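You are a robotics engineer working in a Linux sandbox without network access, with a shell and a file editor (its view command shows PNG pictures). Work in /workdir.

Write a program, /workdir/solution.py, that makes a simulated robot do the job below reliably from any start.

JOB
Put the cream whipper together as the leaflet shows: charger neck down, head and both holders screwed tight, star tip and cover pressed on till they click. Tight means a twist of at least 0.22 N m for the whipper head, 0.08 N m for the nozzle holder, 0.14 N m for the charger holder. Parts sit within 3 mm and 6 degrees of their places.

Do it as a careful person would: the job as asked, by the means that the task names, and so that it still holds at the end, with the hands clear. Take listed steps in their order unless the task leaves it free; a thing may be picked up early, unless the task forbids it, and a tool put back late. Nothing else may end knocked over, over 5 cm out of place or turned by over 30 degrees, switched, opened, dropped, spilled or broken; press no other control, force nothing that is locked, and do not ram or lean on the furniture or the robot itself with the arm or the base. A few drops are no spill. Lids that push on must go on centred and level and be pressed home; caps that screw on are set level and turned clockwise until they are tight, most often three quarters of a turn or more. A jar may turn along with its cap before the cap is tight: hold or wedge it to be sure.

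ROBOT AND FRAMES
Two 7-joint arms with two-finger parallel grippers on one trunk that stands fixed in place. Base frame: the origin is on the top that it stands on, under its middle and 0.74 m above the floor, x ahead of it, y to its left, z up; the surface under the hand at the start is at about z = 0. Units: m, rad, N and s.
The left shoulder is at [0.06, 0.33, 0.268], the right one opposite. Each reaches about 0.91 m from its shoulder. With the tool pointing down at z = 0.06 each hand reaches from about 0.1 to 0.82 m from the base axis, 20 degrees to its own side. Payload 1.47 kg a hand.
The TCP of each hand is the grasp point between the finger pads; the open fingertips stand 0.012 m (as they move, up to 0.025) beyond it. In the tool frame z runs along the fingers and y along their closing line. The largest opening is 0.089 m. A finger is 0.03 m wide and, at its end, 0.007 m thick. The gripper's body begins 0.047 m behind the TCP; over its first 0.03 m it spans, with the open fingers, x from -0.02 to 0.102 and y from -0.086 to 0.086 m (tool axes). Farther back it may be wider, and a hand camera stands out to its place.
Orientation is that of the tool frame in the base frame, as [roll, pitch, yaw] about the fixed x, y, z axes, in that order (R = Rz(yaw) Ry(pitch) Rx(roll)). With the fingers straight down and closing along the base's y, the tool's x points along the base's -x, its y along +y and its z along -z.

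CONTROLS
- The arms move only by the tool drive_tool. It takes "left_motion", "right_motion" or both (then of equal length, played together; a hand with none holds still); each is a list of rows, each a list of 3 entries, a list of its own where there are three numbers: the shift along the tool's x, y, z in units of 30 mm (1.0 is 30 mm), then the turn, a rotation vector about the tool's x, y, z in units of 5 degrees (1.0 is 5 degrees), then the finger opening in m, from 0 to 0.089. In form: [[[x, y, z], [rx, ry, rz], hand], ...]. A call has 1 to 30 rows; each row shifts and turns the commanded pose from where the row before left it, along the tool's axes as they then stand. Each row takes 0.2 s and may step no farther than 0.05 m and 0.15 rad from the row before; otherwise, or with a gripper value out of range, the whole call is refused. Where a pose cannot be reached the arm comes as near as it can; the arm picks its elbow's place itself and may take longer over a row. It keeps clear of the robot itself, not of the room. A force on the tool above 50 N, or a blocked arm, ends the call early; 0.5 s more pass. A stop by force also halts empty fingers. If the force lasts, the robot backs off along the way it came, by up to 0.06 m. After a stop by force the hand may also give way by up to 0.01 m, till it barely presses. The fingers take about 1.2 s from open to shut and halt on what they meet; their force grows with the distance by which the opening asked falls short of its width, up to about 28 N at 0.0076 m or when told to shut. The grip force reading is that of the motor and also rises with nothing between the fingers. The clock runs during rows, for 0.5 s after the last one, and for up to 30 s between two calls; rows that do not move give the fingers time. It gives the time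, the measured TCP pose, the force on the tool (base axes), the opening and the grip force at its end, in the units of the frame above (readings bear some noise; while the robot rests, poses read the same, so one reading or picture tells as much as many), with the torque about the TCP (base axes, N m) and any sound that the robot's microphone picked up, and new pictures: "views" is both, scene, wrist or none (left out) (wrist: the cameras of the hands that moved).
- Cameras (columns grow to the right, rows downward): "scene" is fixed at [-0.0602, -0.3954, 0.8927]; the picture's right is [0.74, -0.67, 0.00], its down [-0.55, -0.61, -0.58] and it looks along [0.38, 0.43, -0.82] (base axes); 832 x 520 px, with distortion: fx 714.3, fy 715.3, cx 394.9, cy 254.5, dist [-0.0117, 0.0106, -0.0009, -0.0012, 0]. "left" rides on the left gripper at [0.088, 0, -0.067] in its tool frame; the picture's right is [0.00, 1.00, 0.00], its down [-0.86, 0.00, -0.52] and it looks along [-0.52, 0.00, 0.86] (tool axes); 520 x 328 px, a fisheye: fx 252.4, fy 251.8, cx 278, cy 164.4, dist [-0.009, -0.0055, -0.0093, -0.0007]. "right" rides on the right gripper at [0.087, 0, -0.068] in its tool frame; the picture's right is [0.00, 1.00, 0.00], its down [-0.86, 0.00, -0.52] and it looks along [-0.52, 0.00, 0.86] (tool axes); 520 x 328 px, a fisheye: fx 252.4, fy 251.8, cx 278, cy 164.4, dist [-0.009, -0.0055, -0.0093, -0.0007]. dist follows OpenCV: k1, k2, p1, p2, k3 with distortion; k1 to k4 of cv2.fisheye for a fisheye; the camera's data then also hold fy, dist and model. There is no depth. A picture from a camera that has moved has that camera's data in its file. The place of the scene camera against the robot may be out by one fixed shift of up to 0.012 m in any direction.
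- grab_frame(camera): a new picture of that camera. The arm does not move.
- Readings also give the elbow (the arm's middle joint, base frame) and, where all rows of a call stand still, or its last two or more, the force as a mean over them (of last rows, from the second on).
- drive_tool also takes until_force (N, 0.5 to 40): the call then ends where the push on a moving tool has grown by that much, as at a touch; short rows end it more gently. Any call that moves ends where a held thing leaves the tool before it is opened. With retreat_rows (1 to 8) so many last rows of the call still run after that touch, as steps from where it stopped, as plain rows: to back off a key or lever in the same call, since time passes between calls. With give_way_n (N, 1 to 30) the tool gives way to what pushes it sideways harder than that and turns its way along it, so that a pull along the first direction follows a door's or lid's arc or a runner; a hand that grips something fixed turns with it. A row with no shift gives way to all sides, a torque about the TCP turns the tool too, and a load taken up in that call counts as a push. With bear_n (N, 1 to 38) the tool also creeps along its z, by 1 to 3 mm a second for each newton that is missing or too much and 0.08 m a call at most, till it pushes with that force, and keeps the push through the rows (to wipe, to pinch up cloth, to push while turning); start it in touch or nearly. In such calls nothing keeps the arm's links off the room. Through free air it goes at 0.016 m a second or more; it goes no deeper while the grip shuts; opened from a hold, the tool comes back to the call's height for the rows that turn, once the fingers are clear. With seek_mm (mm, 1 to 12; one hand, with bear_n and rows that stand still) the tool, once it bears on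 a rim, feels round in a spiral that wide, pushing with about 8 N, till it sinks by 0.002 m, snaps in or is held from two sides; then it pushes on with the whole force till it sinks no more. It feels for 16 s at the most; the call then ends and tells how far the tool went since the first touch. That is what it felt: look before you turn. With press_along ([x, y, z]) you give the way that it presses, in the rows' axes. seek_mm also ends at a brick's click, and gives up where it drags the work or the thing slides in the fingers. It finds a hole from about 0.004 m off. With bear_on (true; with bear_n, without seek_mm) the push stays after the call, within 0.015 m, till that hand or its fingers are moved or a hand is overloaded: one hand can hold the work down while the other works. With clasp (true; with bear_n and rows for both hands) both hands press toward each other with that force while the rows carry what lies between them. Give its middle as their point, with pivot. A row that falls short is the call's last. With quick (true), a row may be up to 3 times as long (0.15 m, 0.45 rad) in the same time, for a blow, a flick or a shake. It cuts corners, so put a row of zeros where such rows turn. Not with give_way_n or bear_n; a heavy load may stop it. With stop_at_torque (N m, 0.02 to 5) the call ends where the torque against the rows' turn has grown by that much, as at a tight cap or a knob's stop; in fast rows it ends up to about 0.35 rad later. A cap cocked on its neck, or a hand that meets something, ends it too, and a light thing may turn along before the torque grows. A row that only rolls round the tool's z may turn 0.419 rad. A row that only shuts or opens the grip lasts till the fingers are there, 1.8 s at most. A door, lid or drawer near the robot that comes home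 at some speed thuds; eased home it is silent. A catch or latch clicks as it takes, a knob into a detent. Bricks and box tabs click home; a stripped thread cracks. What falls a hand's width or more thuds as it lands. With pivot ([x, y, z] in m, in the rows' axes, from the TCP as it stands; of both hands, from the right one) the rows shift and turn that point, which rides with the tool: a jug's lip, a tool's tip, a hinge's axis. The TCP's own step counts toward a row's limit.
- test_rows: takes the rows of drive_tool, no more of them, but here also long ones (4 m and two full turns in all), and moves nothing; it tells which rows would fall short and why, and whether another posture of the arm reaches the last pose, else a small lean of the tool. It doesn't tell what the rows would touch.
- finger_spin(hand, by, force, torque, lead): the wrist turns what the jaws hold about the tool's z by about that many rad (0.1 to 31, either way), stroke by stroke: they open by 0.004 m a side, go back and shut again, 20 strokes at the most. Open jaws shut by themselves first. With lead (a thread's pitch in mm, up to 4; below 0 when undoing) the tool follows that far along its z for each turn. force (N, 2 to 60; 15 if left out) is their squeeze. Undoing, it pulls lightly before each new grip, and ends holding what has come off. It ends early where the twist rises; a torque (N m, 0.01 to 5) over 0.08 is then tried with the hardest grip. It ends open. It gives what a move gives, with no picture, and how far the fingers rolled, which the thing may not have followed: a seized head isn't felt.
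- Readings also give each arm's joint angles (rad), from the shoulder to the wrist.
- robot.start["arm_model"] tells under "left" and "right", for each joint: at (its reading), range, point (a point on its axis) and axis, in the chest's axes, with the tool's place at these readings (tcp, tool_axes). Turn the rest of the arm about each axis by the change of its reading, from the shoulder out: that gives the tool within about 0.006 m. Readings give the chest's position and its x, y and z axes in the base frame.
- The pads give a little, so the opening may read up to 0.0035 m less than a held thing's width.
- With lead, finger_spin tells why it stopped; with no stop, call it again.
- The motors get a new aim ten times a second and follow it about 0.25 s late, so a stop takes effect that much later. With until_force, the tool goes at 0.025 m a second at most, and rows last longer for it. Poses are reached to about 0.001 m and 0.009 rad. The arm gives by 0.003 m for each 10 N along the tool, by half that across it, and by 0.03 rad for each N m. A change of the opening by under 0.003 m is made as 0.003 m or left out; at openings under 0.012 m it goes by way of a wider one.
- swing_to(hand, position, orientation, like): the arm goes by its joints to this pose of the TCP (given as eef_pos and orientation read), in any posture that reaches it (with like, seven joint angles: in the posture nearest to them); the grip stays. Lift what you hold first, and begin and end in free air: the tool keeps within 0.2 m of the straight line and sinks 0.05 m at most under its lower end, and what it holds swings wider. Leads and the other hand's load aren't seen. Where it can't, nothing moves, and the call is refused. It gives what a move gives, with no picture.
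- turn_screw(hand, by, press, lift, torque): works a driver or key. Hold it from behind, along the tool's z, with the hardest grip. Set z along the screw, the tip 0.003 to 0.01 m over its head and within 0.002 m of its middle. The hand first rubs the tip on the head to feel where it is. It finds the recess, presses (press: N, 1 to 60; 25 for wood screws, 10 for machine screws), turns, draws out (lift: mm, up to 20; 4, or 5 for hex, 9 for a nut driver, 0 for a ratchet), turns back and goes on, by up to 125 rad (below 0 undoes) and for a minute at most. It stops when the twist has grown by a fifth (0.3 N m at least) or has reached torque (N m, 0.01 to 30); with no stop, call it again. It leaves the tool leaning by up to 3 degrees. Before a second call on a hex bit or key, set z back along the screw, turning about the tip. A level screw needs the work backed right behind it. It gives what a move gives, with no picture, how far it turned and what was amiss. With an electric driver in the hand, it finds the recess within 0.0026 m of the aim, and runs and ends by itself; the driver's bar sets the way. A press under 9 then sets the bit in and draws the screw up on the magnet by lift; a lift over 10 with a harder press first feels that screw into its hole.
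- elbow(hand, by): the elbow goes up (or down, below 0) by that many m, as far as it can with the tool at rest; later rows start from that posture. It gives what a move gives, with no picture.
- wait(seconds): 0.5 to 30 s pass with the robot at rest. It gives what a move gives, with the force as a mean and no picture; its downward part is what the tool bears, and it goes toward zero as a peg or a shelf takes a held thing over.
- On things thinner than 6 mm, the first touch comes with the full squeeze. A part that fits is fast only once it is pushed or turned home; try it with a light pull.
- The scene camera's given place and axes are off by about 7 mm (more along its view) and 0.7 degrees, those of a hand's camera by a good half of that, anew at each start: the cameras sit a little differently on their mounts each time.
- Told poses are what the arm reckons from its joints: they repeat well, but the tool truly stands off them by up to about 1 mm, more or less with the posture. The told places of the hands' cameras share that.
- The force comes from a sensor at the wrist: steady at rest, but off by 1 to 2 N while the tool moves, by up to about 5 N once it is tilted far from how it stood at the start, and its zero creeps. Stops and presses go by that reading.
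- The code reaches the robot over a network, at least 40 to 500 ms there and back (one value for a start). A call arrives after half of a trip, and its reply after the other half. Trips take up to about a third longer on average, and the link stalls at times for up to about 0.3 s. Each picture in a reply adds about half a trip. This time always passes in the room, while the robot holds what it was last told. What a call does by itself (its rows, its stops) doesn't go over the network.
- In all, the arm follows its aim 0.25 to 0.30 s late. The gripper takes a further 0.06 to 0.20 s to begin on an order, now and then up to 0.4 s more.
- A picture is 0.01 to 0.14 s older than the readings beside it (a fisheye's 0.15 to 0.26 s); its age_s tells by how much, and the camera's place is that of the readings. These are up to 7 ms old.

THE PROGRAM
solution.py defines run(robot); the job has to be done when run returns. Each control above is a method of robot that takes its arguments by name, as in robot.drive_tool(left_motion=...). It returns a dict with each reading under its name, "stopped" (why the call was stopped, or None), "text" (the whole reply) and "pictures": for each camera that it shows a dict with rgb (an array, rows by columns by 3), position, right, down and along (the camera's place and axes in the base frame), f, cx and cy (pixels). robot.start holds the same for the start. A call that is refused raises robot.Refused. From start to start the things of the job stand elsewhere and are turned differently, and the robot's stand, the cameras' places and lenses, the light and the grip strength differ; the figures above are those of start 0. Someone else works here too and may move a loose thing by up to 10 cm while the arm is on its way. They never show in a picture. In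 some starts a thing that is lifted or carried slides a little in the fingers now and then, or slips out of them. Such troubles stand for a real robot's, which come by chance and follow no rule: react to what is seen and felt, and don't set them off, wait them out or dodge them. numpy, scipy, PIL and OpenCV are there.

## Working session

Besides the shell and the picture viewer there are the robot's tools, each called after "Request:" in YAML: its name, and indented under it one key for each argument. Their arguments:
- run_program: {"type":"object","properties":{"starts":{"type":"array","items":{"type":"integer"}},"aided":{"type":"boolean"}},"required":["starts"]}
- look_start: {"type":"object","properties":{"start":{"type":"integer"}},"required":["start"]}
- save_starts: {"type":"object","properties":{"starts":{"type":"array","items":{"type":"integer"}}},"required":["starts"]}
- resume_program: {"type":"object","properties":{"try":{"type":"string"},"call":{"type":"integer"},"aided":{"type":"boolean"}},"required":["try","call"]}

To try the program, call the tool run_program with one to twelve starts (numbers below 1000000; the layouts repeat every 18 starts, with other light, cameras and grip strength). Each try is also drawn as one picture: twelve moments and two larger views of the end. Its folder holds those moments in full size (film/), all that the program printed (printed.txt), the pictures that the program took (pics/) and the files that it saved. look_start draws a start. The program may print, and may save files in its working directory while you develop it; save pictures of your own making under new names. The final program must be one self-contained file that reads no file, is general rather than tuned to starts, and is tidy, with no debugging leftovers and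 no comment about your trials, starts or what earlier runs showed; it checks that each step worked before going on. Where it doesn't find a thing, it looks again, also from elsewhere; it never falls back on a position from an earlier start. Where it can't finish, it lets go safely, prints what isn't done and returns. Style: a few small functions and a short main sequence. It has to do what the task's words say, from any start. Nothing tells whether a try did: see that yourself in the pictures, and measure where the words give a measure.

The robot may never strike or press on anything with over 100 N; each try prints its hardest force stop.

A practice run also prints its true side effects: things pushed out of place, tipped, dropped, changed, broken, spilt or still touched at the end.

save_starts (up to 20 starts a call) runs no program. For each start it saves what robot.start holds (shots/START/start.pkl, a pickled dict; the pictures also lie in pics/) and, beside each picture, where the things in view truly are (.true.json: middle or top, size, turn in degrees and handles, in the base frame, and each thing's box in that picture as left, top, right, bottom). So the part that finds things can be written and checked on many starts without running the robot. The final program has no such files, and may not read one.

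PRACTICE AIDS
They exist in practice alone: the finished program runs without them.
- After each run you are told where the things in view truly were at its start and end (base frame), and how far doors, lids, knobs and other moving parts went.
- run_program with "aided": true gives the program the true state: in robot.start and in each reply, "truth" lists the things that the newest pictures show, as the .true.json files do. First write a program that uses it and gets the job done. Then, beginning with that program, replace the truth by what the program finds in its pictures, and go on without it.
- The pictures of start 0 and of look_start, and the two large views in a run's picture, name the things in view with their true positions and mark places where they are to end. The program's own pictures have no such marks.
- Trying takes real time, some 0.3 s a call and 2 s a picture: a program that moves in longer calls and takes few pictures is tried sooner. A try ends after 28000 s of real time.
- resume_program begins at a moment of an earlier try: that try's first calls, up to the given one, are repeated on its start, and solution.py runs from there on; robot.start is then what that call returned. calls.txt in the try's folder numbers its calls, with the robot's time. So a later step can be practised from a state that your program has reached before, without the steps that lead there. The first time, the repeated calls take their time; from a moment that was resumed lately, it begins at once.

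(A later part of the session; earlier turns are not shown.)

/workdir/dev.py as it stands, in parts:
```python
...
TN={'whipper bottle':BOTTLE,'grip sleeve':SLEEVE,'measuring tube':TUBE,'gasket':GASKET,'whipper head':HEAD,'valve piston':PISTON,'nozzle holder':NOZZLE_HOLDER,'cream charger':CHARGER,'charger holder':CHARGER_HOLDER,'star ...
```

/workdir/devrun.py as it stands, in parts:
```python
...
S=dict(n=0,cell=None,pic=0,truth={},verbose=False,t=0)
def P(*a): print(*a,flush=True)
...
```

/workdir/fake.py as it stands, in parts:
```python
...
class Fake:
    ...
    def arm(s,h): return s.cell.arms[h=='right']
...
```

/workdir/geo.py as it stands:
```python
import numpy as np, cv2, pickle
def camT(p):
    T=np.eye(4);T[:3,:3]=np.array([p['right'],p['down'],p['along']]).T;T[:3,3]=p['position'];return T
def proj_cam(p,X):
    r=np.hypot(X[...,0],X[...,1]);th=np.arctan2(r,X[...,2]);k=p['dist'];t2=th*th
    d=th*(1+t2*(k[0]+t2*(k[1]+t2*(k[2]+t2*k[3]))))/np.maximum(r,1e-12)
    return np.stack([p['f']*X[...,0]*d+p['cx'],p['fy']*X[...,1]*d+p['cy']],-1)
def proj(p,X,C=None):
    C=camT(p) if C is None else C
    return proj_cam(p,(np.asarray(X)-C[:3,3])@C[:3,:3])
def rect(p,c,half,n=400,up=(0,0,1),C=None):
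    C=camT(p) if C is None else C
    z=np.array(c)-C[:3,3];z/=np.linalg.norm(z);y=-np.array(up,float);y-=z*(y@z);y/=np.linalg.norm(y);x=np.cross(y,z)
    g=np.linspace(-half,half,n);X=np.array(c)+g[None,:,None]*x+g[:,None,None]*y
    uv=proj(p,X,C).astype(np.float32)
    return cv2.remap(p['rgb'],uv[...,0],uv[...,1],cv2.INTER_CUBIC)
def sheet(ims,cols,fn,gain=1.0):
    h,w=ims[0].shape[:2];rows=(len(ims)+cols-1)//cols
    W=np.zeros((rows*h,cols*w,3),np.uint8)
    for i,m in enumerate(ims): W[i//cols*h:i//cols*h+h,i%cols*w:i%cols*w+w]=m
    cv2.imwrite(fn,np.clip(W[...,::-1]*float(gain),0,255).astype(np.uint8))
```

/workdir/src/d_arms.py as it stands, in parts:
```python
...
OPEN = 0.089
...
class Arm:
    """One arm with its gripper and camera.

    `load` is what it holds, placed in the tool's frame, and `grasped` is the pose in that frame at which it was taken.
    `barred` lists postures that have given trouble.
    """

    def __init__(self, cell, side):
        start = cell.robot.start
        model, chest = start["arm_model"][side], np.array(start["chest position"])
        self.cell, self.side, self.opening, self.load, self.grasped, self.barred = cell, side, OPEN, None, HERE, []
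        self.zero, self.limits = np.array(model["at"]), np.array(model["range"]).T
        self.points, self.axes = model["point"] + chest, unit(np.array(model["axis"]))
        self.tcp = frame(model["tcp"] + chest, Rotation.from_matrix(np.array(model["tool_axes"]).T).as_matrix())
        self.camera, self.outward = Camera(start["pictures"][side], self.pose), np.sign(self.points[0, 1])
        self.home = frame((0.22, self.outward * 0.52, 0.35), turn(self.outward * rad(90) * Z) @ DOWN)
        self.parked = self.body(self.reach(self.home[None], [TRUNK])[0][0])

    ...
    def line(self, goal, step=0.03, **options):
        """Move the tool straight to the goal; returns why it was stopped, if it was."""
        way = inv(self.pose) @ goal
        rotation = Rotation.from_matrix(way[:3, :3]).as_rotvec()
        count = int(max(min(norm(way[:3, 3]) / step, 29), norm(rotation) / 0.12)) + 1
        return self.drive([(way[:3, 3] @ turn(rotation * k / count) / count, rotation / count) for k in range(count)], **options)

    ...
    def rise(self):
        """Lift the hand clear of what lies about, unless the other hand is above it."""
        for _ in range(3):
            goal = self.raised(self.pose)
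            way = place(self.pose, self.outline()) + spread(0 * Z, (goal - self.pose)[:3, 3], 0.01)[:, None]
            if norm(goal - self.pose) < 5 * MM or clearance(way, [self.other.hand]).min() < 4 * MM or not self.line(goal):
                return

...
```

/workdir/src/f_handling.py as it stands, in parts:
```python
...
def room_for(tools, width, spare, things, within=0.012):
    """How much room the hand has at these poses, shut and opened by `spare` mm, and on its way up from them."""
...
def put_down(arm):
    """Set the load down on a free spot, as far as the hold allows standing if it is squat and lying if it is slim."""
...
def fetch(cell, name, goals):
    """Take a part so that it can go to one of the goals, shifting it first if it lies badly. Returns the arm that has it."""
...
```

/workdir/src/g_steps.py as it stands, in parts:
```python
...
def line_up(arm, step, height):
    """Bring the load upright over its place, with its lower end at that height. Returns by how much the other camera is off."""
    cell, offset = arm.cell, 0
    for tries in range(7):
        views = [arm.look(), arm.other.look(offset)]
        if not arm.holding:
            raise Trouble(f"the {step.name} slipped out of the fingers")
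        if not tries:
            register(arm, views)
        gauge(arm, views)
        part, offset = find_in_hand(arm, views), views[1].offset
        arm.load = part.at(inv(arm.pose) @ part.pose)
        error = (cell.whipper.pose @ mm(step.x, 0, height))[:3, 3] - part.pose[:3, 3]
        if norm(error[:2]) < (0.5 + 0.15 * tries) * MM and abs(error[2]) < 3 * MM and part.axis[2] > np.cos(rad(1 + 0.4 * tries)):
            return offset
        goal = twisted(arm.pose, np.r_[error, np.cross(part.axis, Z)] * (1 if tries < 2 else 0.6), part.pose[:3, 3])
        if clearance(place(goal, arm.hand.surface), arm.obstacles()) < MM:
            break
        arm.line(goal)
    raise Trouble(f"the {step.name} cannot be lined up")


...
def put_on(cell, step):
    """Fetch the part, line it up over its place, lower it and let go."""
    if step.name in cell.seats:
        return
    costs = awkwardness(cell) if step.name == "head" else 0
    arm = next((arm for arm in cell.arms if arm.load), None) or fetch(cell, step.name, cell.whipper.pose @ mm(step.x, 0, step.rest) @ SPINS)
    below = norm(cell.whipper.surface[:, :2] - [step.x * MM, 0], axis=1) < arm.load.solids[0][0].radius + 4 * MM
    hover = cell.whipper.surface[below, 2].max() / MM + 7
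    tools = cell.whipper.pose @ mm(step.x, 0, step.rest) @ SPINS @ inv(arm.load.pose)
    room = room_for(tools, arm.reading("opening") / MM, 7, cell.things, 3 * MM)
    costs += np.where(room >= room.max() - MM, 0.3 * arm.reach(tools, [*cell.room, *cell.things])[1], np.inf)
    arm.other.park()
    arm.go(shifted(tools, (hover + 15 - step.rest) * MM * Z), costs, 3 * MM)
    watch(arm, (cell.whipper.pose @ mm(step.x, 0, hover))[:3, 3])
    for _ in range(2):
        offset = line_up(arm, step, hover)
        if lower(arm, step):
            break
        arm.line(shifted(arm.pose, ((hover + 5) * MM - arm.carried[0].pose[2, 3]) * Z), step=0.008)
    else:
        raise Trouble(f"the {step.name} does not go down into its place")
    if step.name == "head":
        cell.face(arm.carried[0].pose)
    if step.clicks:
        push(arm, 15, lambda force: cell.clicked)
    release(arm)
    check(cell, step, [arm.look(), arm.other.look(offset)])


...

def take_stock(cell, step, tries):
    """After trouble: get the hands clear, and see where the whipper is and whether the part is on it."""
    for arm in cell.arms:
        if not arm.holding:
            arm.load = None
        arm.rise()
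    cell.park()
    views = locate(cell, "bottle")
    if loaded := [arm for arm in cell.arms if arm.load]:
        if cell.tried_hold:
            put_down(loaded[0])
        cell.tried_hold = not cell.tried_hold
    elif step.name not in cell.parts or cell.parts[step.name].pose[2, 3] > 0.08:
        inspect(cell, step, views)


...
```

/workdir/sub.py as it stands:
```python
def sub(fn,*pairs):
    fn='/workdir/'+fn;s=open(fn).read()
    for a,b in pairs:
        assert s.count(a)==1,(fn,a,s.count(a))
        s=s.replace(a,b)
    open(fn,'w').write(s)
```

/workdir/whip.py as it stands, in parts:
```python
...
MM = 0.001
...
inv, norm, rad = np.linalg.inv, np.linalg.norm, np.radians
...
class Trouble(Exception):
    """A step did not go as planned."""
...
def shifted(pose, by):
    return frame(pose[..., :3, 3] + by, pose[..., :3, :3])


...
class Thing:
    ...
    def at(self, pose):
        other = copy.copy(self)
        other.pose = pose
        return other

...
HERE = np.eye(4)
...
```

```bash
cd /workdir && cat src/e_tracking.py src/f_handling.py
```

```text
# ---------------------------------------------------------------- keeping track of things

SEEN = 0.3
PATIENCE = 3600
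# Where a hand looks from in a survey: x, outward y and height of the tool in m, and its yaw and tilt in degrees.
SURVEY = [(0.36, 0.06, 0.26, 0, 0), (0.36, 0.24, 0.26, 10, -20), (0.34, 0.2, 0.24, 80, 0), (0.36, 0.36, 0.26, 100, -25),
          (0.33, 0.26, 0.26, 160, 0), (0.36, 0.06, 0.26, 190, -15), (0.24, 0.14, 0.26, 270, 10), (0.34, 0.32, 0.26, 290, 0)]


class Cell:
    """The robot and what is known of the things about it. `seats` holds the parts that are on the whipper, in its frame."""

    def __init__(self, robot):
        self.robot, self.state, self.clicked, self.free_thread = robot, robot.start, False, 0
        self.room, self.furniture = [TABLE, TRUNK, WALLS.at(mm(430, -120)), UNSEEN], []
        self.parts, self.seats = {}, {}
        self.arms = [Arm(self, side) for side in ("left", "right")]

    @property
    def things(self):
        return [*self.furniture, *self.parts.values()]

    @property
    def whipper(self):
        return self.parts["bottle"]

    def attempts(self, count):
        """Numbers for so many attempts at something; just two once the job has gone on for very long."""
        return itertools.takewhile(lambda number: number < 2 or self.state["time"] < PATIENCE, range(count))

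    def piece(self, name):
        return PARTS[name].at(self.whipper.pose @ self.seats[name])

    def model(self, name):
        if name != "bottle" or not self.seats:
            return PARTS[name]
        return Thing("whipper", BOTTLE.solids + [(solid, seat @ at) for piece, seat in self.seats.items()
                                                 for solid, at in PARTS[piece].solids])

    def mount(self, name, seat):
        """Count the part as a piece of the whipper, or no longer so if there is no seat."""
        self.parts.pop(name, None)
        self.seats = {piece: pose for piece, pose in {**self.seats, name: seat}.items() if pose is not None}
        self.parts["bottle"] = self.model("bottle").at(self.whipper.pose)

    def face(self, pose):
        """Give the whipper the heading of that pose of its head."""
        self.whipper.pose = frame(self.whipper.pose[:3, 3], axes_from(Z, pose[:3, 0]))

    def scene(self, name):
        return Scene(self.furniture, [part for other, part in self.parts.items() if other != name])

    def nearest_arm(self, point):
        return min(self.arms, key=lambda arm: norm(arm.points[0] - point) + 9 * bool(arm.load))

    def park(self):
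        for arm in sorted(self.arms, key=lambda arm: -arm.pose[2, 3]):
            arm.park()


def survey(cell, again=False):
    """Look over the whole table and find what is missing; from other places when it is done again."""
    views = []
    for arm in cell.arms:
        if not arm.load:
            arm.other.park()
            arm.rise()
            arm.grip(OPEN)
            for x, y, z, yaw, tilt in SURVEY + again * RNG.uniform(-1, 1, (len(SURVEY), 5)) * [0.03, 0.05, 0.02, 30, 8]:
                axes = turn(arm.outward * rad(yaw) * Z) @ turn(-rad(tilt) * Y) @ DOWN
                with contextlib.suppress(Trouble):
                    arm.go(frame([(x, arm.outward * y, z + up) for up in (0, 0.05, 0.1)], axes), np.arange(3))
                    views.append(arm.look())
    if not cell.furniture:
        cell.furniture = find_furniture(views)
        front = cell.furniture[2].pose
        cell.room = [TABLE, TRUNK, WALLS.at(frame(front[:3, 3] * [1, 1, 0], axes_from(Z, front[:3, 0])))]
    known = {*cell.parts, *cell.seats, *[arm.load.name for arm in cell.arms if arm.load]}
    for name in [name for name in COLOURS if name in PARTS and name not in known]:
        note(cell, name, *search(views, cell.model(name), cell.scene(name)), SEEN - 0.05)


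def note(cell, name, score, part, least=SEEN):
    if score > least:
        cell.parts[name] = settled(part, cell.scene(name)) if name == "bottle" else part


def apart(angles, other):
    return np.abs((angles - other + np.pi) % (2 * np.pi) - np.pi)


def bearing(vector):
    return np.arctan2(vector[..., 1], vector[..., 0])


def look_round(cell, part):
    """Close pictures of a part from three sides; a lying one is seen from both its ends."""
    target = part.centre + 0.04 * Z * (part.name == "whipper")
    arm, height = cell.nearest_arm(target), rad(58 if target[2] < 0.08 else 34)
    arm.other.park()
    arm.rise()
    arm.grip(OPEN)
    goals, choices = arm.viewpoints(target, rad(np.arange(0, 360, 20)), height + rad([0, 12, -12]), [0.19, 0.23], [0], [0, 0.3])
    costs = 2 * np.abs(choices[:, 1] - height) + 8 * choices[:, 2] + 0.5 * choices[:, 4]
    costs += 20 * np.maximum(CRUISE + 0.015 - goals[:, 2, 3], 0) + 0.8 * np.abs(np.cross(heading(choices[:, 0]), part.axis)[:, 2])
    views = []
    for _ in range(3):
        chosen = arm.go(goals, costs)
        costs = costs + np.maximum(rad(100) - apart(choices[:, 0], choices[chosen, 0]), 0)
        views.append(arm.look())
    return views


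def review(cell, views, name):
    """Fit a part and its neighbours to close pictures of it. What has moved is sought; the part is lost if it is not found."""
    target = cell.parts.pop(name)
    note(cell, name, *best_fit(views, [target], cell.scene(name)))
    if name not in cell.parts:
        note(cell, name, *search(views, target, cell.scene(name)))
    for other, part in list(cell.parts.items()):
        if other != name and norm((part.centre - target.centre)[:2]) < 0.15 and len(nearest_views(views, part)) > 1:
            result = refined(views, part, cell.scene(other))
            if result[0] > SEEN - 0.08:
                note(cell, other, *result, SEEN + 0.1)
            else:
                note(cell, other, *search(views, part, cell.scene(other)), SEEN + 0.1)


def locate(cell, name):
    """Make sure where a part is, looking for it all over the table if need be. Returns close pictures of it."""
    for _ in cell.attempts(4):
        if name not in cell.parts:
            survey(cell, again=True)
        if part := cell.parts.get(name):
            review(cell, views := look_round(cell, part), name)
            if name in cell.parts and norm(cell.parts[name].centre - part.centre) < 0.025:
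                return views
    raise Trouble(f"the {name} is not to be found")


def watch(arm, target):
    """Bring the other hand's camera to where it sees the target and the load from another side than this hand's does."""
    own = bearing((arm.pose @ arm.camera.mount)[:3, 3] - target)
    goals, choices = arm.other.viewpoints(target, own + rad(np.r_[-150:-44:15, 45:151:15]), rad([12, 24, 36]), [0.15, 0.18, 0.22],
                                          rad([0, 90, -90, 180]), [-0.3, 0, 0.15])
    eyes = (goals @ arm.other.camera.mount)[:, :3, 3]
    ray = target + (eyes - target)[:, None] * np.linspace(0.12, 0.9, 25)[:, None]
    blocked = np.maximum(6 * MM - clearance(ray, [arm.hand, *arm.cell.things]), 0)
    load = place(arm.carried[0].pose, arm.load.surface[::len(arm.load.surface) // 20])[:, None]
    covered = clearance(load + (eyes[:, None, None] - load) * np.linspace(0.02, 0.3, 10)[:, None], [arm.hand], MM) < 0
    costs = 0.6 * np.abs(apart(choices[:, 0], own) - rad(100)) + np.abs(choices[:, 1] - rad(20)) + 10 * choices[:, 2]
    costs += 0.5 * np.abs(choices[:, 4]) + 0.3 * apart(choices[:, 0], bearing(arm.other.points[0] - target))
    arm.other.grip(OPEN)
    arm.other.go(goals, costs + 200 * blocked + covered.mean(1), 0.022)


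def sight(cell, views, thing, others=()):
    """Set a thing's place right, just before a hand goes for it."""
    others = [other for other in (*cell.things, *others) if other is not thing]
    if fit(views, {thing: NUDGE}, others, reaches=(8, 4, 2))[0] < SEEN - 0.08:
        raise Trouble(f"the {thing.name} is not where it was")


# ---------------------------------------------------------------- taking parts and putting them down

def bands(name):
    """Where the jaws can close on a part: (opening, offset of their middle from its axis, from height, to height)."""
    if name == "sleeve":
        return np.array([(7.3, 26.2, 0, 45), (7.3, -26.2, 0, 45)]) * MM
    return [(a[0] + b[0], 0, a[1], b[1]) for a, b in PARTS[name].solids[0][0].sides if abs(a[0] - b[0]) < MM and b[1] - a[1] > 4 * MM]


@functools.cache
def holds(name):
    """Ways to hold a part: (cost, lean from its axis, width in mm, tool pose in its frame).

    The soft sleeve is pinched by its wall. The gasket creeps toward the fingertips, so it is taken deep.
    The camera should be on the upper side, from where it also sees the place that the part goes to.
    """
    found = []
    for width, offset, low, high in bands(name):
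        lean, aside, height = grid(rad(np.arange(-150, 151, 15)), np.arange(-9, 10, 3) * MM,
                                   np.arange(low - 9 * MM, high + 12 * MM, 2 * MM)).reshape(-1, 3).T
        tips = frame(np.c_[aside, 0 * aside + offset, height], turn(lean[:, None] * Y) @ DOWN)
        line = place(inv(tips), spread(low * Z, high * Z, MM))
        touch = (np.abs(line[..., 0]) < 13.5 * MM) & (-38 * MM < line[..., 2]) & (line[..., 2] < -0.4 * MM)
        length = touch.sum(1)
        off_middle = np.abs((line[..., 0] * touch).sum(1)) / np.maximum(length, 1)
        cost = (0.25 * np.abs(lean) + 0.8 * (1 - np.minimum(length / 17, 1)) + 8 * off_middle
                + 15 * np.abs(aside + 0.006 * np.sin(lean)) + (60 if name == "gasket" else -2) * height
                + 0.2 * np.maximum(-np.sin(lean), 0))
        tools = tips @ frame(-fingertip(width) * Z)
        found += [(cost[k], abs(lean[k]), width / MM, tools[k]) for k in np.flatnonzero(length >= min(7, touch.shape[1] - 1))]
    return found


def holds_to_fit(name):
    """The holds by which a part goes onto the whipper. The gasket stays round when the fingers' corners pinch its wall."""
    if name == "gasket":
        return [(0, rad(30), 7, mm(2, side * 18.4, 2, turn(-rad(30) * Y) @ DOWN) @ frame([-0.015, 0, -fingertip(0.006)]) @ roll)
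                for side in (1, -1) for roll in SPINS[::12]]
    return [hold for hold in holds(name) if (name != "head" or hold[1] == 0) and (name != "star tip" or hold[2] > 19)]


def end_holds(name):
    """Ways to hold a lying part from end to end, square to it or a little askew."""
    solid, found = PARTS[name].solids[0][0], []
    for tilt, skew in grid(rad([0, 8, -8]), rad([0, 12, -12, 24, -24])).reshape(-1, 2):
        axes = np.array([-Y, Z, -X]).T @ turn([tilt, 0, skew])
        low, high = np.percentile(solid.surface @ axes[:, 1], [0, 100]) + [-MM, MM]
        for aside, deep in grid(np.arange(-12, 13, 4) * MM, np.arange(2 * MM, solid.radius, 2 * MM)).reshape(-1, 2):
            middle = solid.height / 2 * Z @ axes
            tool = frame(axes @ [middle[0] + aside, (low + high) / 2, middle[2] + deep - fingertip(high - low)], axes)
            found.append((0.8 + 30 * (abs(aside) - deep) + 2 * abs(skew) + abs(tilt), np.pi / 2, (high - low) / MM - 2, tool))
    return found


def room_for(tools, width, spare, things, within=0.012):
    """How much room the hand has at these poses, shut and opened by `spare` mm, and on its way up from them."""
    room = np.full(len(tools), within)
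    for opening, lift in [(0, 0), (spare, 0), (spare, 0.015), (spare, 0.04), (spare, 0.075)]:
        free = room > 0
        if free.any():
            points = place(shifted(tools[free], lift * Z), gripper(round(width + opening)).surface[::2])
            room[free] = np.minimum(room[free], clearance(points, things, within))
    return room


def squared(part):
    """The pose of a turned part, turned about its axis so that its y is level."""
    return frame(part.pose[:3, 3], axes_from(part.axis, Z + 0.01 * X)) if len(part.solids) == 1 else part.pose


def grasps(cell, part, holds, goals):
    """Grasps with room both where the part is and at some of its goals: (cost, tool pose, width, opening, goals' tools)."""
    ground = [TABLE, *cell.furniture[:2]]
    near = [thing for thing in (*cell.room, *cell.things) if thing is not part and thing not in ground]
    tilt = np.arccos(np.clip(part.axis[2], -1, 1))
    ranked = [(cost + 0.5 * (lean - tilt) ** 2, *rest) for cost, lean, *rest in holds]
    for cost, width, hold in sorted(ranked, key=lambda hold: hold[0]):
        tools = squared(part) @ SPINS @ hold
        tools = tools[(tools[:, 2, 2] < -0.4) & (np.abs(tools[:, 2, 1]) < 0.33)]
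        tools = tools[clearance(place(tools, gripper(round(width)).surface[:230]), ground) > 0.8 * MM]
        tools = tools[clearance(place(tools, gripper(round(width + 3)).surface), [part]) > 0.9 * MM]
        if len(tools):
            at_goal = room_for(goals @ hold, width, 7, ground + near, 3 * MM)
            ends = (goals @ hold)[at_goal > max(MM, 0.7 * at_goal.max())]
            for spare, haste in [(16, 0), (8, 0.15)] * bool(len(ends)):
                low, room = room_for(tools, width, spare, ground, 3 * MM), room_for(tools, width, spare, near)
                costs = cost + haste + 40 * (0.012 - room) + 100 * (6 * MM - low - at_goal.max()) + 2 * np.abs(tools[:, 2, 1])
                yield cost, [(costs[k], tools[k], width, width + spare, ends)
                             for k in np.flatnonzero((low > 1.3 * MM) & (room > 2 * MM))]


def plan_grasp(cell, part, holds, goals):
    """The best (arm, tool pose, width, opening) to take the part and bring it to one of the goals, or None."""
    options = []
    for least, more in itertools.chain(grasps(cell, part, holds, goals), [(np.inf, [])]):
        options = sorted(options + more, key=lambda option: option[0])
        while options and (options[0][0] < least + 0.1 or len(options) > 150):
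            batch, options = options[:16], options[16:]
            costs, tools = map(np.array, list(zip(*batch))[:2])
            strains = np.max([[arm.strain(shifted(tools, lift * Z), batch[0][3]) for arm in cell.arms] for lift in (0, CRUISE)], 0)
            totals = costs + 0.15 * np.where(strains < 4, strains, np.inf)
            for side, k in zip(*np.unravel_index(np.argsort(totals, None)[:6], totals.shape)):
                if np.isfinite(totals[side, k]) and cell.arms[side].strain(batch[k][4], batch[k][3]).min() < 2.5:
                    return cell.arms[side], *batch[k][1:4]
    return None


def descend(arm, tool, what):
    stopped = arm.line(tool, until_force=5) and arm.line(tool, until_force=5)
    if norm((arm.pose - tool)[:3, 3]) > 3 * MM:
        arm.barred += [] if stopped else [arm.posture]
        raise Trouble(f"the hand did not get to the {what}")


def reach_for(arm, part, tool, opening):
    """Bring the open hand to the tool pose, with a last look at the part on the way."""
    hold = inv(part.pose) @ tool
    arm.other.park()
    arm.rise()
    arm.grip(opening * MM)
    arm.go(arm.raised(tool)[None], within=3 * MM)
    over = place(part.pose, part.surface)[:, 2].max() + 0.012 - place(tool, gripper(round(opening)).surface)[:, 2].min()
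    arm.line(shifted(tool, over * Z))
    sight(arm.cell, [arm.look()], part)
    arm.line(shifted(part.pose @ hold, over * Z))
    descend(arm, part.pose @ hold, part.name)
    return hold


def pick(part, arm, tool, width, opening):
    hold = reach_for(arm, part, tool, opening)
    if part.name == "gasket":
        arm.line(shifted(arm.pose, -3 * MM * Z), step=MM, until_force=2)
    arm.grip(0)
    if not arm.holding or not -7 < arm.reading("opening") / MM - width < 4:
        arm.grip(opening * MM)
        raise Trouble(f"the fingers did not close well on the {part.name}")
    arm.load, arm.grasped = arm.cell.parts.pop(part.name).at(inv(hold)), inv(hold)
    arm.line(shifted(arm.pose, 0.012 * Z), step=0.004)
    arm.rise()
    return arm


def release(arm):
    part, arm.load = arm.carried[0], None
    arm.grip(arm.reading("opening") + 8 * MM)
    arm.cell.parts[part.name] = part
    arm.rise()


def free_spots(cell, part):
    """Level places with room all round, the handiest first."""
    scene, spots = cell.scene(part.name), grid(np.arange(0.2, 0.47, 0.015), np.arange(-0.42, 0.43, 0.015), [0]).reshape(-1, 1, 3)
    disc = np.vstack([Lathe.ring(radius, 0, 0.01) for radius in np.arange(0.002, 0.07, 0.009)])
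    floors = scene.ground(spots + disc * (part.size + 0.012) / 0.065)
    spots = (spots + floors[:, :1, None] * Z)[np.ptp(floors, axis=1) == 0]
    others = [*cell.room[1:], scene.leaflet, *scene.others]
    room = np.min([thing.gap(spots[:, 0] + 0.02 * Z, 0.1) for thing in others], 0)
    free = clearance(spots + disc * 0.8 + 3 * MM * Z, scene.boards, MM) > 0
    costs = norm(spots[:, 0] - part.centre * [1, 1, 0], axis=1) + 3 * (0.1 - room) + 0.1 * ~free
    return spots[np.argsort(costs), 0][room[np.argsort(costs)] > part.size + 0.015]


def put_down(arm):
    """Set the load down on a free spot, as far as the hold allows standing if it is squat and lying if it is slim."""
    cell, part, width = arm.cell, arm.carried[0], arm.reading("opening") / MM
    ways = np.array([way.pose @ spin for way in lies(part) for spin in SPINS])
    ways = ways[((ways @ inv(arm.load.pose))[:, 2, 2] < -0.4) & (np.abs((ways @ inv(arm.load.pose))[:, 2, 1]) < 0.33)]
    unsafe = 2 * np.abs(ways[:, 2, 2] - (part.name in SQUAT))
    for spot in free_spots(cell, part)[:40:8]:
        tools = shifted(ways, spot) @ inv(arm.load.pose)
        low, high = [room_for(shifted(tools, lift * MM * Z), width, 8, [*cell.room, *cell.things], 3 * MM) > MM for lift in (2, 10)]
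        with contextlib.suppress(Trouble):
            tool = tools[arm.go(shifted(tools, CRUISE * Z), np.where(high, unsafe + tools[:, 2, 2] + 3 * ~low, np.inf), 5 * MM)]
            arm.line(shifted(tool, 0.025 * Z))
            arm.line(shifted(tool, -3 * MM * Z), step=2 * MM, until_force=3)
            return release(arm)
    raise Trouble(f"there is no place to put the {part.name} down")


def shift_aside(cell, part):
    """Move a part that lies badly to a free spot, if possible by a hold that lets it be turned to a safer way of resting."""
    spots, rising = frame(free_spots(cell, part)[:1] + 3 * MM * Z), round(part.axis[2])
    for wanted in dict.fromkeys([rising + (rising < (part.name in SQUAT)), rising]):
        way = min(lies(part), key=lambda way: abs(way.axis[2] - wanted))
        goals = np.vstack([spots @ SPINS @ way.pose @ roll for roll in SPINS[::12]])
        if plan := plan_grasp(cell, part, holds(part.name) + end_holds(part.name), goals):
            return put_down(pick(part, *plan))
    raise Trouble(f"the {part.name} cannot be grasped where it lies")


def touch_lightly(arm, width):
    """Close the fingers a little farther each time, till they just touch."""
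    for short in np.arange(0.6, 4, 0.5):
        arm.grip((width + 4.2) * MM)
        arm.grip((width - short) * MM)
        if arm.reading("gripper_force") > 0.7:
            return


def unpeg(cell, gasket):
    """Lift the gasket off its peg from outside, so lightly that it stays round, and carry it low to a free spot."""
    plan = plan_grasp(cell, gasket, holds("gasket"), shifted(gasket.pose, 0.05 * Z) @ SPINS)
    if not plan:
        raise Trouble("the gasket cannot be grasped where it lies")
    arm, tool, width, opening = plan
    lifted, others = shifted(tool, 0.024 * Z), [thing for thing in (*cell.room, *cell.things) if thing is not gasket]
    points = place(lifted, gripper(round(opening)).surface[::2])
    for spot in free_spots(cell, gasket):
        way = (spot - gasket.centre) * [1, 1, 0]
        end = shifted(lifted, way + (spot[2] + MM - points[:, 2].min()) * Z)
        if (norm(way) > 0.06 and clearance(points + spread(0 * Z, way, 0.01)[:, None], others).min() > 5 * MM
                and room_for(end[None], width, 16, others[1:])[0] > 0.5 * MM and arm.strain(end[None], opening)[0] < 3):
            reach_for(arm, gasket, tool, opening)
            touch_lightly(arm, width)
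            arm.line(shifted(arm.pose, 0.024 * Z), step=0.004)
            arm.line(shifted(lifted, way), step=0.008)
            arm.line(end, step=0.004, until_force=5)
            arm.grip(opening * MM)
            gasket.pose = frame(spot)
            return arm.rise()
    raise Trouble("there is no place to put the gasket down")


def fetch(cell, name, goals):
    """Take a part so that it can go to one of the goals, shifting it first if it lies badly. Returns the arm that has it."""
    for _ in cell.attempts(6):
        locate(cell, name)
        part = cell.parts[name]
        if plan := plan_grasp(cell, part, holds_to_fit(name), goals):
            return pick(part, *plan)
        (unpeg if name == "gasket" else shift_aside)(cell, part)
    raise Trouble(f"the {name} cannot be taken the right way")
```

```bash
cd /workdir && cat devrun.py lg.sh build.sh
```

```text
# development wrapper around whip.py: log, overlays, checkpoints
import os
for k in('OMP_NUM_THREADS','OPENBLAS_NUM_THREADS','MKL_NUM_THREADS'): os.environ[k]='1'
import resource,sys,time,pickle,traceback,warnings
sys.path.insert(0,'/workdir')
import numpy as np,cv2
cv2.setNumThreads(1)
import whip as W
from whip import *
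from dev import overlay,TN
import geo
np.set_printoptions(precision=1,suppress=True,linewidth=200)
NT={v.name:k for k,v in TN.items()}
S=dict(n=0,cell=None,pic=0,truth={},verbose=False,t=0)
def P(*a): print(*a,flush=True)
def caller(skip=('call','drive','line','grip','swing','go','rise','park','descend')):
    return next((f.name for f in traceback.extract_stack()[::-1] if 'whip.py' in f.filename and f.name not in skip and f.name[0]!='<'),'?')
class Rec:
    def __init__(s,robot): s.r=robot;s.start=robot.start;s.Refused=robot.Refused;s.full=open('calls_full.txt','w',buffering=1)
    def __getattr__(s,name):
        f=getattr(s.r,name)
        def call(**k):
            S['n']+=1
            if time.time()-S['w0']>S.get('cap',1e9): P('CAP');raise SystemExit
            try: r=f(**k)
            except s.Refused as e: P(f"  #{S['n']} {name} REFUSED {e}");raise
            S['t']=r.get('time',S['t'])
            for t in (r.get('truth') or []): S['truth'][t['name']]=t
            if name=='grab_frame': return r
            h=k.get('hand') or ('left' if 'left_motion' in k else 'right')
            opt={a:(np.round(b,2).tolist() if np.ndim(b) else b) for a,b in k.items() if 'motion' not in a and a not in('hand','like','position','orientation')}
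            known=('stops so far','time','left_','right_','chest','joint','left joints allow','right joints allow','truth','head pan')
            extra=' / '.join(l for l in r['text'].split('\n') if l.strip() and not l.startswith(known))
            line=f"  #{S['n']} {r['time']:.0f}s w{time.time()-S['w0']:.0f} {caller()} {name[:5]} {h[0]} {opt or ''} p{np.array(r[h+'_eef_pos'])*1e3} F{np.round(r[h+'_ft_force'],1)} Mz{r[h+'_ft_torque'][2]:.3f} o{r[h+'_opening']*1e3:.1f} g{r[h+'_gripper_force']:.0f} j7 {r[h+'_joint angles'][6]:.2f} {extra[:300]}"
            s.full.write(line+'\n')
            if extra and not('torque' in extra and caller()=='wind_on') and not(caller()=='dab' and 'force on the tool' in extra): P(line)
            return r
        return call
def err(part):
    t=S['truth'].get(NT.get('bottle' if part.name=='whipper' else part.name))
    if not t: return ''
    c=place(part.pose,(PARTS['bottle'] if part.name=='whipper' else part).middle[None])[0]
    return f" err{(c-t['centre'])*1e3} tilt{np.degrees(np.arccos(part.axis[2].clip(-1,1))):.0f}/{t['tilt']}"
def sheet(tag,views,things,half=0.05,others=()):
    S['pic']+=1
    try:
        c=things[0].centre;ims=[overlay(v,things,c,half,300,others) for v in views[:4]]
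        geo.sheet(ims,len(ims),f"o{S['n']:04d}_{tag.replace(' ','_')}.jpg")
    except Exception as e: P('sheet failed',e)
def wrap(name,after=None,before=None,owner=W):
    o=getattr(owner,name)
    def f(*a,**k):
        if before: before(*a,**k)
        t=time.process_time();r=o(*a,**k)
        if after: after(r,time.process_time()-t,*a,**k)
        return r
    setattr(owner,name,f)
def a_note(r,dt,cell,name,score,part,least=SEEN):
    if part is None: return P(f'   note {name} none')
    if caller(('note',))=='review' and name!=S.get('reviewing') and score>least and 'err' in err(part) and norm(place(part.pose,part.middle[None])[0]-S['truth'][NT[name]]['centre'])<0.003: return
    P(f"   note {name} {score:.2f}{'' if score>least else ' REJ'} at{part.centre*1e3}{err(part)}")
wrap('note',a_note)
def a_review(r,dt,cell,views,name):
    P(f"  #{S['n']} review {name} cpu{dt:.0f}")
    if name in cell.parts: sheet('rev_'+name,views,[cell.parts[name]],max(0.04,cell.parts[name].size*1.2),cell.things)
wrap('review',a_review,lambda cell,views,name:S.update(reviewing=name))
wrap('survey',lambda r,dt,*a,**k:P(f"  #{S['n']} survey cpu{dt:.0f}"))
ofit=W.fit
def fit_(views,loose,*a,**k):
    who=sys._getframe(1).f_code.co_name
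    if who not in('sight','find_in_hand','inspect'): return ofit(views,loose,*a,**k)
    b=[t.pose for t in loose];r=ofit(views,loose,*a,**k);th=list(loose)
    if who=='inspect' and len(th)==1: return r
    if who=='sight' and r[0]>0.35 and norm(th[0].pose[:3,3]-b[0][:3,3])<0.002: return r
    txt=' | '.join(f"{t.name} {m:.2f} d{(t.pose[:3,3]-p[:3,3])*1e3}{err(t)}" for t,m,p in zip(th,r,b))
    if len(th)==2: rel=inv(th[1].pose)@th[0].pose;txt+=f" rel{rel[:3,3]*1e3} tilt{np.degrees(np.arccos(th[0].axis[2].clip(-1,1))):.1f}"
    P(f"  #{S['n']} {who} {txt}")
    sheet(who+'_'+th[0].name,views,th,max(0.04,th[0].size*1.2),S['cell'].furniture)
    return r
W.fit=fit_
def b_find(arm,views):
    S['before']=arm.carried[0].pose
    try: pickle.dump(dict(views=[(v.lens,v.camera,v.hand.pose,round(arm.cell.arms[k if arm.side=='left' else 1-k].reading('opening')*1e3)) for k,v in enumerate(views)],offset=views[1].offset,grasped=arm.grasped,pose=arm.pose,load=(arm.load.name,arm.load.pose),seats=arm.cell.seats,whipper=arm.cell.whipper.pose,truth=S['truth']),open(f"lu{S['n']:04d}.pkl",'wb'))
    except Exception as e: P('dump failed',e)
def a_find(r,dt,arm,views):
    d=inv(S['before'])@r.pose;a=np.degrees(np.arccos(d[2,2].clip(-1,1)))
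    if a>2 or norm(d[:3,3])>0.003: P(f"   in hand moved {d[:3,3]*1e3} {a:.0f}deg")
wrap('find_in_hand',a_find,b_find)
def a_plan(r,dt,cell,part,holds,goals):
    if not r: return P(f'   plan {part.name} none cpu{dt:.0f}')
    h=inv(part.pose)@r[1]@frame(fingertip(r[2]*MM)*Z)
    P(f'   plan {part.name} {r[0].side} lean{np.degrees(np.arccos(-h[2,2].clip(-1,1))):.0f} z{h[2,3]*1e3:.0f} w{r[2]:.0f}+{r[3]-r[2]:.0f} cpu{dt:.0f}')
wrap('plan_grasp',a_plan)
wrap('pick',lambda r,dt,part,*a:P(f"  #{S['n']} picked {part.name} o{r.reading('opening')*1e3:.1f}"))
wrap('lower',lambda r,dt,arm,step:P(f"  #{S['n']} lower {r} z{(arm.carried[0].pose[2,3]-arm.cell.whipper.pose[2,3])*1e3:.1f} F{arm.reading('ft_force')}"))
wrap('push',lambda r,dt,arm,most,e:P(f"  #{S['n']} push<{most} clicked {arm.cell.clicked} z{arm.pose[2,3]*1e3:.1f}"))
wrap('wind_on',lambda r,dt,arm,*a:P(f"  #{S['n']} t{S['t']:.0f} stroke {r} z{arm.pose[2,3]*1e3:.1f} o{arm.reading('opening')*1e3:.1f} roll {arm.roll(arm.posture):.2f} free{np.degrees(arm.cell.free_thread):.0f} Mz{arm.reading('ft_torque')[2]-a[1]:.3f}"))
for n in('put_down','unpeg','shift_aside','take_stock','press_home','screw_tight'): wrap(n,None,lambda *a,n=n:P(f"  #{S['n']} > {n}"))
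wrap('route',lambda r,dt,a,g,e:(dt>4 or not len(r)) and P(f'   route{e} {a.side} cpu{dt:.0f} n{len(r)} {caller(("route","go"))}'),owner=W.Arm)
def tinit(e,*a):
    P(f"  #{S['n']} TROUBLE {a[0][:150]} <"+'>'.join(f'{f.name}' for f in traceback.extract_stack()[:-1] if 'whip.py' in f.filename)[-80:]+'>');Exception.__init__(e,*a)
W.Trouble.__init__=tinit
def checkpoint(cell,name):
    rb=cell.robot;cell.robot=None;st=cell.state;cell.state={k:v for k,v in st.items() if k!='pictures'}
    pickle.dump((cell,S['n'],S['truth']),open(f"ck_{name.replace(' ','_')}.pkl",'wb'));cell.robot=rb;cell.state=st
def b_fit(cell,step):
    checkpoint(cell,step.name);P(f"=== {step.name} #{S['n']} t{S['t']:.0f} wall{time.time()-S['w0']:.0f}")
    if step.name==S.get('until'): raise SystemExit
wrap('fit_part',None,b_fit)
def run(robot,resume=None,until=None,cap=6500):
    S['cap']=cap
    sys.stdout=open('log.txt','w',buffering=1);sys.stderr=sys.stdout;S['w0']=time.time();S['until']=until;rb=Rec(robot);init=W.Cell.__init__
    def cinit(c,r):
        if resume:
            old,S['n'],S['truth']=pickle.load(open(resume,'rb'));c.__dict__.update(old.__dict__);c.robot=r;c.state=robot.start
            for a in c.arms: a.cell=c;a.__dict__.setdefault('barred',[])
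        else: init(c,r)
        S['cell']=c
    W.Cell.__init__=cinit
    if resume:
        W.get_bearings=lambda c:None;name=resume.split('ck_')[1][:-4].replace('_',' ');W.STEPS[:]=W.STEPS[[s.name for s in W.STEPS].index(name):]
    try: W.run(rb)
    except SystemExit: pass
    except Exception: traceback.print_exc(file=sys.stdout)
    P(f"END #{S['n']} t{S['t']:.0f} wall{time.time()-S['w0']:.0f} cpu{time.process_time():.0f} rss{resource.getrusage(resource.RUSAGE_SELF).ru_maxrss//1024}")
def restore(robot,ck,n=0):
    sys.stdout=open('log.txt','w',buffering=1);sys.stderr=sys.stdout;S['w0']=time.time()
    c,S['n'],S['truth']=pickle.load(open(ck,'rb'));c.robot=Rec(robot);c.state=robot.start;S['cell']=c;S['n']=n or S['n']
    for a in c.arms: a.opening=a.reading('opening')
    return c
def tr(name):
    t=S['truth'][NT.get(name,name)];return np.array(t['centre']),t['tilt'],t['size']
#!/bin/bash
# lg.sh RUN START [width] [pattern to start from]
grep -v 'head pan, tilt: [^/]*$' /workdir/runs/$1_start$2/log.txt | sed -n "/${4:-.}/,\$p" | sed 's/stopped in row \([0-9]*\) ([a-z ]*): \(.\{0,24\}\)[^/]*/STOP\1 \2/; s/\[ */[/g; s/  */ /g' | cut -c1-${3:-170}
#!/bin/bash
cat /workdir/src/*.py > /workdir/whip.py
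```

```bash
cd /workdir && cp -r src src_ctx9 && cat > /tmp/e1.py <<'EOF'
from sub import sub
sub('src/g_steps.py',
('''def take_stock(cell, step, tries):''','''def take_stock(cell, step):'''),
('''    if loaded := [arm for arm in cell.arms if arm.load]:
        if cell.tried_hold:
            put_down(loaded[0])
        cell.tried_hold = not cell.tried_hold
''','''    if arm := cell.loaded_arm:
        arm.chances -= 1
        if arm.chances < 1:
            put_down(arm)
'''),
('''take_stock(cell, step, tries)''','''take_stock(cell, step)'''),
('''    arm = next((arm for arm in cell.arms if arm.load), None) or fetch(''','''    arm = cell.loaded_arm or fetch('''),
('''    else:
        raise Trouble(f"the {step.name} does not go down into its place")''','''    else:
        arm.chances = 1
        raise Trouble(f"the {step.name} does not go down into its place")'''),
('''Returns by how much the other camera is off."""''','''Returns the other camera's offset."""'''),
)
sub('src/e_tracking.py',
('''    def attempts(self, count):''','''    @property
    def loaded_arm(self):
        return next((arm for arm in self.arms if arm.load), None)

    def attempts(self, count):'''),
('PATIENCE = 3600','PATIENCE = 4500'))
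sub('src/d_arms.py',
('''    `barred` lists postures that have given trouble.
''','''    `chances` is how many tries are left before the load is put down and taken anew. `barred` lists postures that have given trouble.
'''),
('''        self.cell, self.side, self.opening, self.load, self.grasped, self.barred = cell, side, OPEN, None, HERE, []
''','''        self.cell, self.side, self.opening = cell, side, OPEN
        self.load, self.grasped, self.chances, self.barred = None, HERE, 0, []
'''))
sub('src/f_handling.py',
('''    arm.load, arm.grasped = arm.cell.parts.pop(part.name).at(inv(hold)), inv(hold)
    arm.line(shifted(arm.pose, 0.012 * Z), step=0.004)
    arm.rise()
''','''    arm.load, arm.grasped, arm.chances = arm.cell.parts.pop(part.name).at(inv(hold)), inv(hold), 2
    arm.line(shifted(arm.pose, 0.012 * Z), step=0.004)
    arm.rise()
    if not arm.holding:
        arm.load, arm.cell.parts[part.name] = None, part
        raise Trouble(f"the {part.name} slipped out of the fingers")
'''),
('unsafe = 2 * np.abs','unsafe = 4 * np.abs'),
('room_for(end[None], width, 16, others[1:])[0] > 0.5 * MM','room_for(shifted(end, 3 * MM * Z)[None], width, 16, others[1:])[0] > 0.5 * MM'))
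sub('devrun.py',
('''P(f"  #{S['n']} {name} REFUSED {e}");raise''','''P(f"  #{S['n']} {name} REFUSED {e} like{np.round(k.get('like',0),2).tolist()} from{np.round(S['cell'].state[k.get('hand','left')+'_joint angles'],2).tolist()}");raise'''),
('''    P(f"END #''','''    P('TILTS '+' '.join(f"{n}:{t['tilt']}" for n,t in S['truth'].items() if n in TN))
    P(f"END #'''))
EOF
python /tmp/e1.py && ./build.sh && python -c "import whip" && cat plan_test.py && python -c "
from dev import TN; print({k:v.name for k,v in TN.items()})"
```

```text
# planning test: kinematic fake, vision stubbed
import os,warnings;warnings.simplefilter("ignore")
import sys,io,pickle,time,traceback,types
from fake import *
import whip as W
from multiprocessing import Pool
GT=pickle.load(open('gt.pkl','rb'))
class F2(Fake):
    def __init__(s,start):
        super().__init__(start);s.block={'left':0,'right':0};s.notes=[]
    def drive_tool(s,left_motion=None,right_motion=None,**k):
        h='left' if left_motion else 'right';a=s.arm(h);T=a.pose;q=a.posture[None];rows=left_motion or right_motion
        assert 1<=len(rows)<=30
        for sh,r,o in rows:
            assert norm(sh)*0.03<0.0501 and 0<=o<=0.089,(sh,r,o)
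            T=T@frame(np.array(sh)*0.03,turn(np.array(r)*rad(5)));q,ok=a.solve(T[None],q,ease=0)
            if not ok[0]:
                d=norm(a.chain(q)[0][0][:3,3]-T[:3,3])
                if d>1e-3 or Rotation.from_matrix(a.chain(q)[0][0][:3,:3].T@T[:3,:3]).magnitude()>0.13: s.notes.append(f'short {h} {d*1e3:.0f}mm {np.round(q[0],1)} {sys._getframe(4).f_code.co_name}');break
        s.put(h,q[0],T);s.state[h+'_opening']=max(o,s.block[h])
        if o>s.block[h]+1e-3: s.block[h]=0
        if 'bear_n' not in k and (sys._getframe(3).f_code.co_name=='wind_back' or 'until_force' not in k and np.any([r[0] for r in rows])):
            P=place(T,a.outline())
            for t in a.obstacles():
                if (g:=clearance(P,[t]))<-0.001: s.notes.append(f'HIT {h} {t.name} {g*1e3:.0f} in {sys._getframe(4).f_code.co_name}')
        return s.out(0.7+0.2*len(rows))
def one(st):
    rb=F2(st);G=GT[st];out=io.StringIO();sys.stdout=out;t0=time.time();W.RNG=np.random.default_rng(0)
    parts={m.name:m.at(G['parts'][m.name]) for m in TN.values()}
    for n in('sleeve','gasket'):
        if parts[n].axis[2]<-0.5: parts[n]=parts[n].at(parts[n].pose@mm(0,0,parts[n].solids[0][0].height*1e3,turn(np.pi*X)))
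    W.find_furniture=lambda v:[f.at(p) for f,p in zip((LEFT_BOARD,RIGHT_BOARD,LEAFLET),G['F'])]
    W.search=lambda v,p,sc:(0.6,parts[p.name]);W.best_fit=lambda v,ps,sc:(0.6,ps[0]);W.refined=lambda v,p,sc:(0.6,p)
    W.fit=lambda v,loose,*a,**k:[0.6]*len(loose);W.nearest_views=lambda *a:[];W.Arm.look=lambda a,o=0:rb.out(1.2) and types.SimpleNamespace(offset=0)
    def inspect(cell,step,views):
        z=cell.seats[step.name][2,3]*1e3 if step.name in cell.seats else None
        cell.mount(step.name,mm(step.x,0,step.seat if z is not None or (step.name=='sleeve' and st%2) else step.rest))
    W.inspect=inspect
    def push(arm,most,enough):
        if most>20: arm.cell.clicked=True
    W.push=push
    cnt=[0]
    def wind_on(arm,tight,zero):
        a=2.6-arm.roll(arm.posture);n=int(a/0.3)+1;arm.drive([(0*Z,a/n*Z)]*n,bear_n=3);cnt[0]+=a;print(f' st{np.degrees(a):.0f}',end='')
        op0=sys._getframe(1).f_locals['opening']*1e3;room=min(clearance(place(arm.pose@sp,gripper(round(op)).surface),[arm.other.hand]) for sp in SPINS for op in (op0,arm.reading('opening')*1e3));rb.notes.append(f'handgap{room*1e3:.0f}')
        if cnt[0]>6*np.pi:
            arm.drive([(0*Z,(6*np.pi-cnt[0])/n*Z)]*n,bear_n=3);cnt[0]=0;rb.t+=45;return True
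    W.wind_on=wind_on
    W.register=lambda *a:None;W.gauge=lambda *a:None;W.find_in_hand=lambda arm,v:arm.carried[0]
    og=O['grip']
    def grip(arm,o):
        fn=sys._getframe(1)
        if fn.f_code.co_name=='pick' and o==0: rb.block[arm.side]=fn.f_locals['width']*MM
        if fn.f_code.co_name=='bottle_held' and o<0.05: rb.block[arm.side]=0.051;print(f' [hold {arm.side} az{np.degrees(bearing(-arm.pose[:3,2])):.0f} {np.min(fn.f_locals["costs"],1).round(1)}]',end='')
        if fn.f_code.co_name in('screw_tight','stroke') and o==0: rb.block[arm.side]=bands(fn.f_locals['step'].name)[0][0]
        og(arm,o)
        if fn.f_code.co_name=='touch_lightly': rb.state[arm.side+'_gripper_force']=1.5
    W.Arm.grip=grip
    def plan(cell,part,holds,goals):
        t=time.time();r=O['plan_grasp'](cell,part,holds,goals)
        if r: h=inv(part.pose)@r[1]@frame(fingertip(r[2]*MM)*Z);print(f' ({r[0].side[0]} lean{np.degrees(np.arccos(-h[2,2].clip(-1,1))):.0f} z{h[2,3]*1e3:.0f} w{r[2]:.0f}+{r[3]-r[2]:.0f} {time.time()-t:.0f}s)',end='')
        else: print(f' (none {time.time()-t:.0f}s)',end='')
        return r
    W.plan_grasp=plan
    def fit_part(cell,step):
        print(f'\n   {step.name}:',end='');t=time.time();O['fit_part'](cell,step);print(f' {rb.t:.0f}s cpu{time.time()-t:.0f}',*dict.fromkeys(rb.notes),end='');rb.notes.clear()
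    W.fit_part=fit_part
    def route(a,goal,e):
        t=time.time();r=O['route'](a,goal,e)
        if time.time()-t>3 or not len(r): rb.notes.append(f'route{e} {a.side} {time.time()-t:.0f}s n{len(r)} {sys._getframe(2).f_code.co_name}'+(f' {np.round(a.posture,1)}>{np.round(goal,1)}' if VERB else ''))
        return r
    W.Arm.route=route
    def tinit(e,*a):
        print(' <'+'>'.join(f'{f.name}:{f.lineno}' for f in traceback.extract_stack()[:-1] if 'whip' in f.filename)[-110:]+'>',end='');Exception.__init__(e,*a)
        if VERB: c=rb.cell;c.robot=None;pickle.dump(c,open(f'/tmp/cell{st}.pkl','wb'));c.robot=rb;raise SystemError
    W.Trouble.__init__=tinit
    def init(c,robot): rb.cell=c;O['init'](c,robot)
    W.Cell.__init__=init
    try: W.run(rb)
    except SystemError: print(*rb.notes)
    except Exception: print(traceback.format_exc()[-400:])
    sys.stdout=sys.__stdout__
    return f'== {st} cpu {time.time()-t0:.0f} calls {rb.n} t {rb.t:.0f}'+out.getvalue()
VERB=bool(os.environ.get("V"))
O=dict(route=W.Arm.route,grip=W.Arm.grip,plan_grasp=W.plan_grasp,fit_part=W.fit_part,init=W.Cell.__init__)
if __name__=='__main__':
    with Pool(int(os.environ.get("NP",2))) as p:
        for r in p.imap(one,[int(a) for a in sys.argv[1:]] or range(18)): print(r,flush=True)
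{'whipper bottle': 'bottle', 'grip sleeve': 'sleeve', 'measuring tube': 'measuring tube', 'gasket': 'gasket', 'whipper head': 'head', 'valve piston': 'piston', 'nozzle holder': 'nozzle holder', 'cream charger': 'charger', 'charger holder': 'charger holder', 'star tip': 'star tip', 'tip cover': 'cover'}
```

```bash
cd /workdir && (timeout 570 python plan_test.py 0 1 8 12 13 15 > /tmp/pt1.txt 2>&1; grep -E '^==|Trouble|HIT|short|Stopped|Error|route' /tmp/pt1.txt | cut -c1-220)
```

```text
== 0 cpu 63 calls 708 t 1301
   sleeve: (l lean0 z33 w7+16 1s) 154s cpu5 route1 right 0s n0 watch route1 right 1s n0 watch
== 1 cpu 34 calls 666 t 1239
== 8 cpu 73 calls 694 t 1296 <run:1774>get_bearings:1756>survey:1045>go:928> <run:1774>get_bearings:1756>survey:1045>go:928> <run:1774>get_bearings:1756>survey:1045>go:928> <run:1774>get_bearings:1756>survey:1045>go:928>
   sleeve: (l lean0 z33 w7+16 1s) 157s cpu5 route1 left 0s n0 survey route4 left 0s n0 survey route4 left 1s n0 survey route1 left 0s n0 park route4 left 0s n0 park
   gasket: (none 0s) (l lean0 z-9 w43+16 0s) (l lean30 z9 w7+16 0s) 338s cpu6 route1 right 1s n0 watch
== 12 cpu 69 calls 683 t 1265
   measuring tube: (l lean75 z54 w29+16 6s) 227s cpu10 route1 left 1s n0 look_round route1 right 1s n0 watch
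   charger: (l lean0 z41 w18+16 0s) 863s cpu6 route1 left 2s n0 reach_for
   charger holder: (r lean75 z51 w30+16 0s) [hold right az-55 [2.7 2.6]] st296 st292 st292 st292 1078s cpu7 route1 left 1s n0 park handgap30
   cover: (l lean75 z15 w20+8 3s) 1261s cpu11 route1 left 2s n0 reach_for route1 left 1s n0 parkThe whipper is put together.
== 13 cpu 65 calls 685 t 1273
   piston: (r lean0 z27 w10+16 1s) 568s cpu4 route1 left 1s n0 watch
   nozzle holder: (r lean90 z17 w22+16 0s) [hold left az55 [2.5 3.8]] st294 st282 st282 st283 780s cpu5 route1 left 0s n0 park handgap30
   charger holder: (l lean75 z35 w30+16 1s) [hold right az-50 [2.5 2.4]] st297 st296 st296 st296 1070s cpu11 route1 right 1s n0 watch handgap30
== 15 cpu 71 calls 676 t 1259
   sleeve: (l lean30 z41 w7+16 7s) 144s cpu20 route1 left 1s n0 look_round route1 left 2s n0 reach_for route1 left 1s n0 put_on route1 left 2s n0 put_on
   piston: (l lean0 z27 w10+16 1s) 601s cpu7 route1 left 2s n0 reach_for
   charger holder: (r lean90 z53 w30+16 1s) [hold left az55 [2.6 inf]] st294 st281 st282 st282 1090s cpu11 handgap30 route1 left 1s n0 look_round
   star tip: (r lean60 z-1 w19+16 2s) 1173s cpu6 route1 left 1s n0 watch
```

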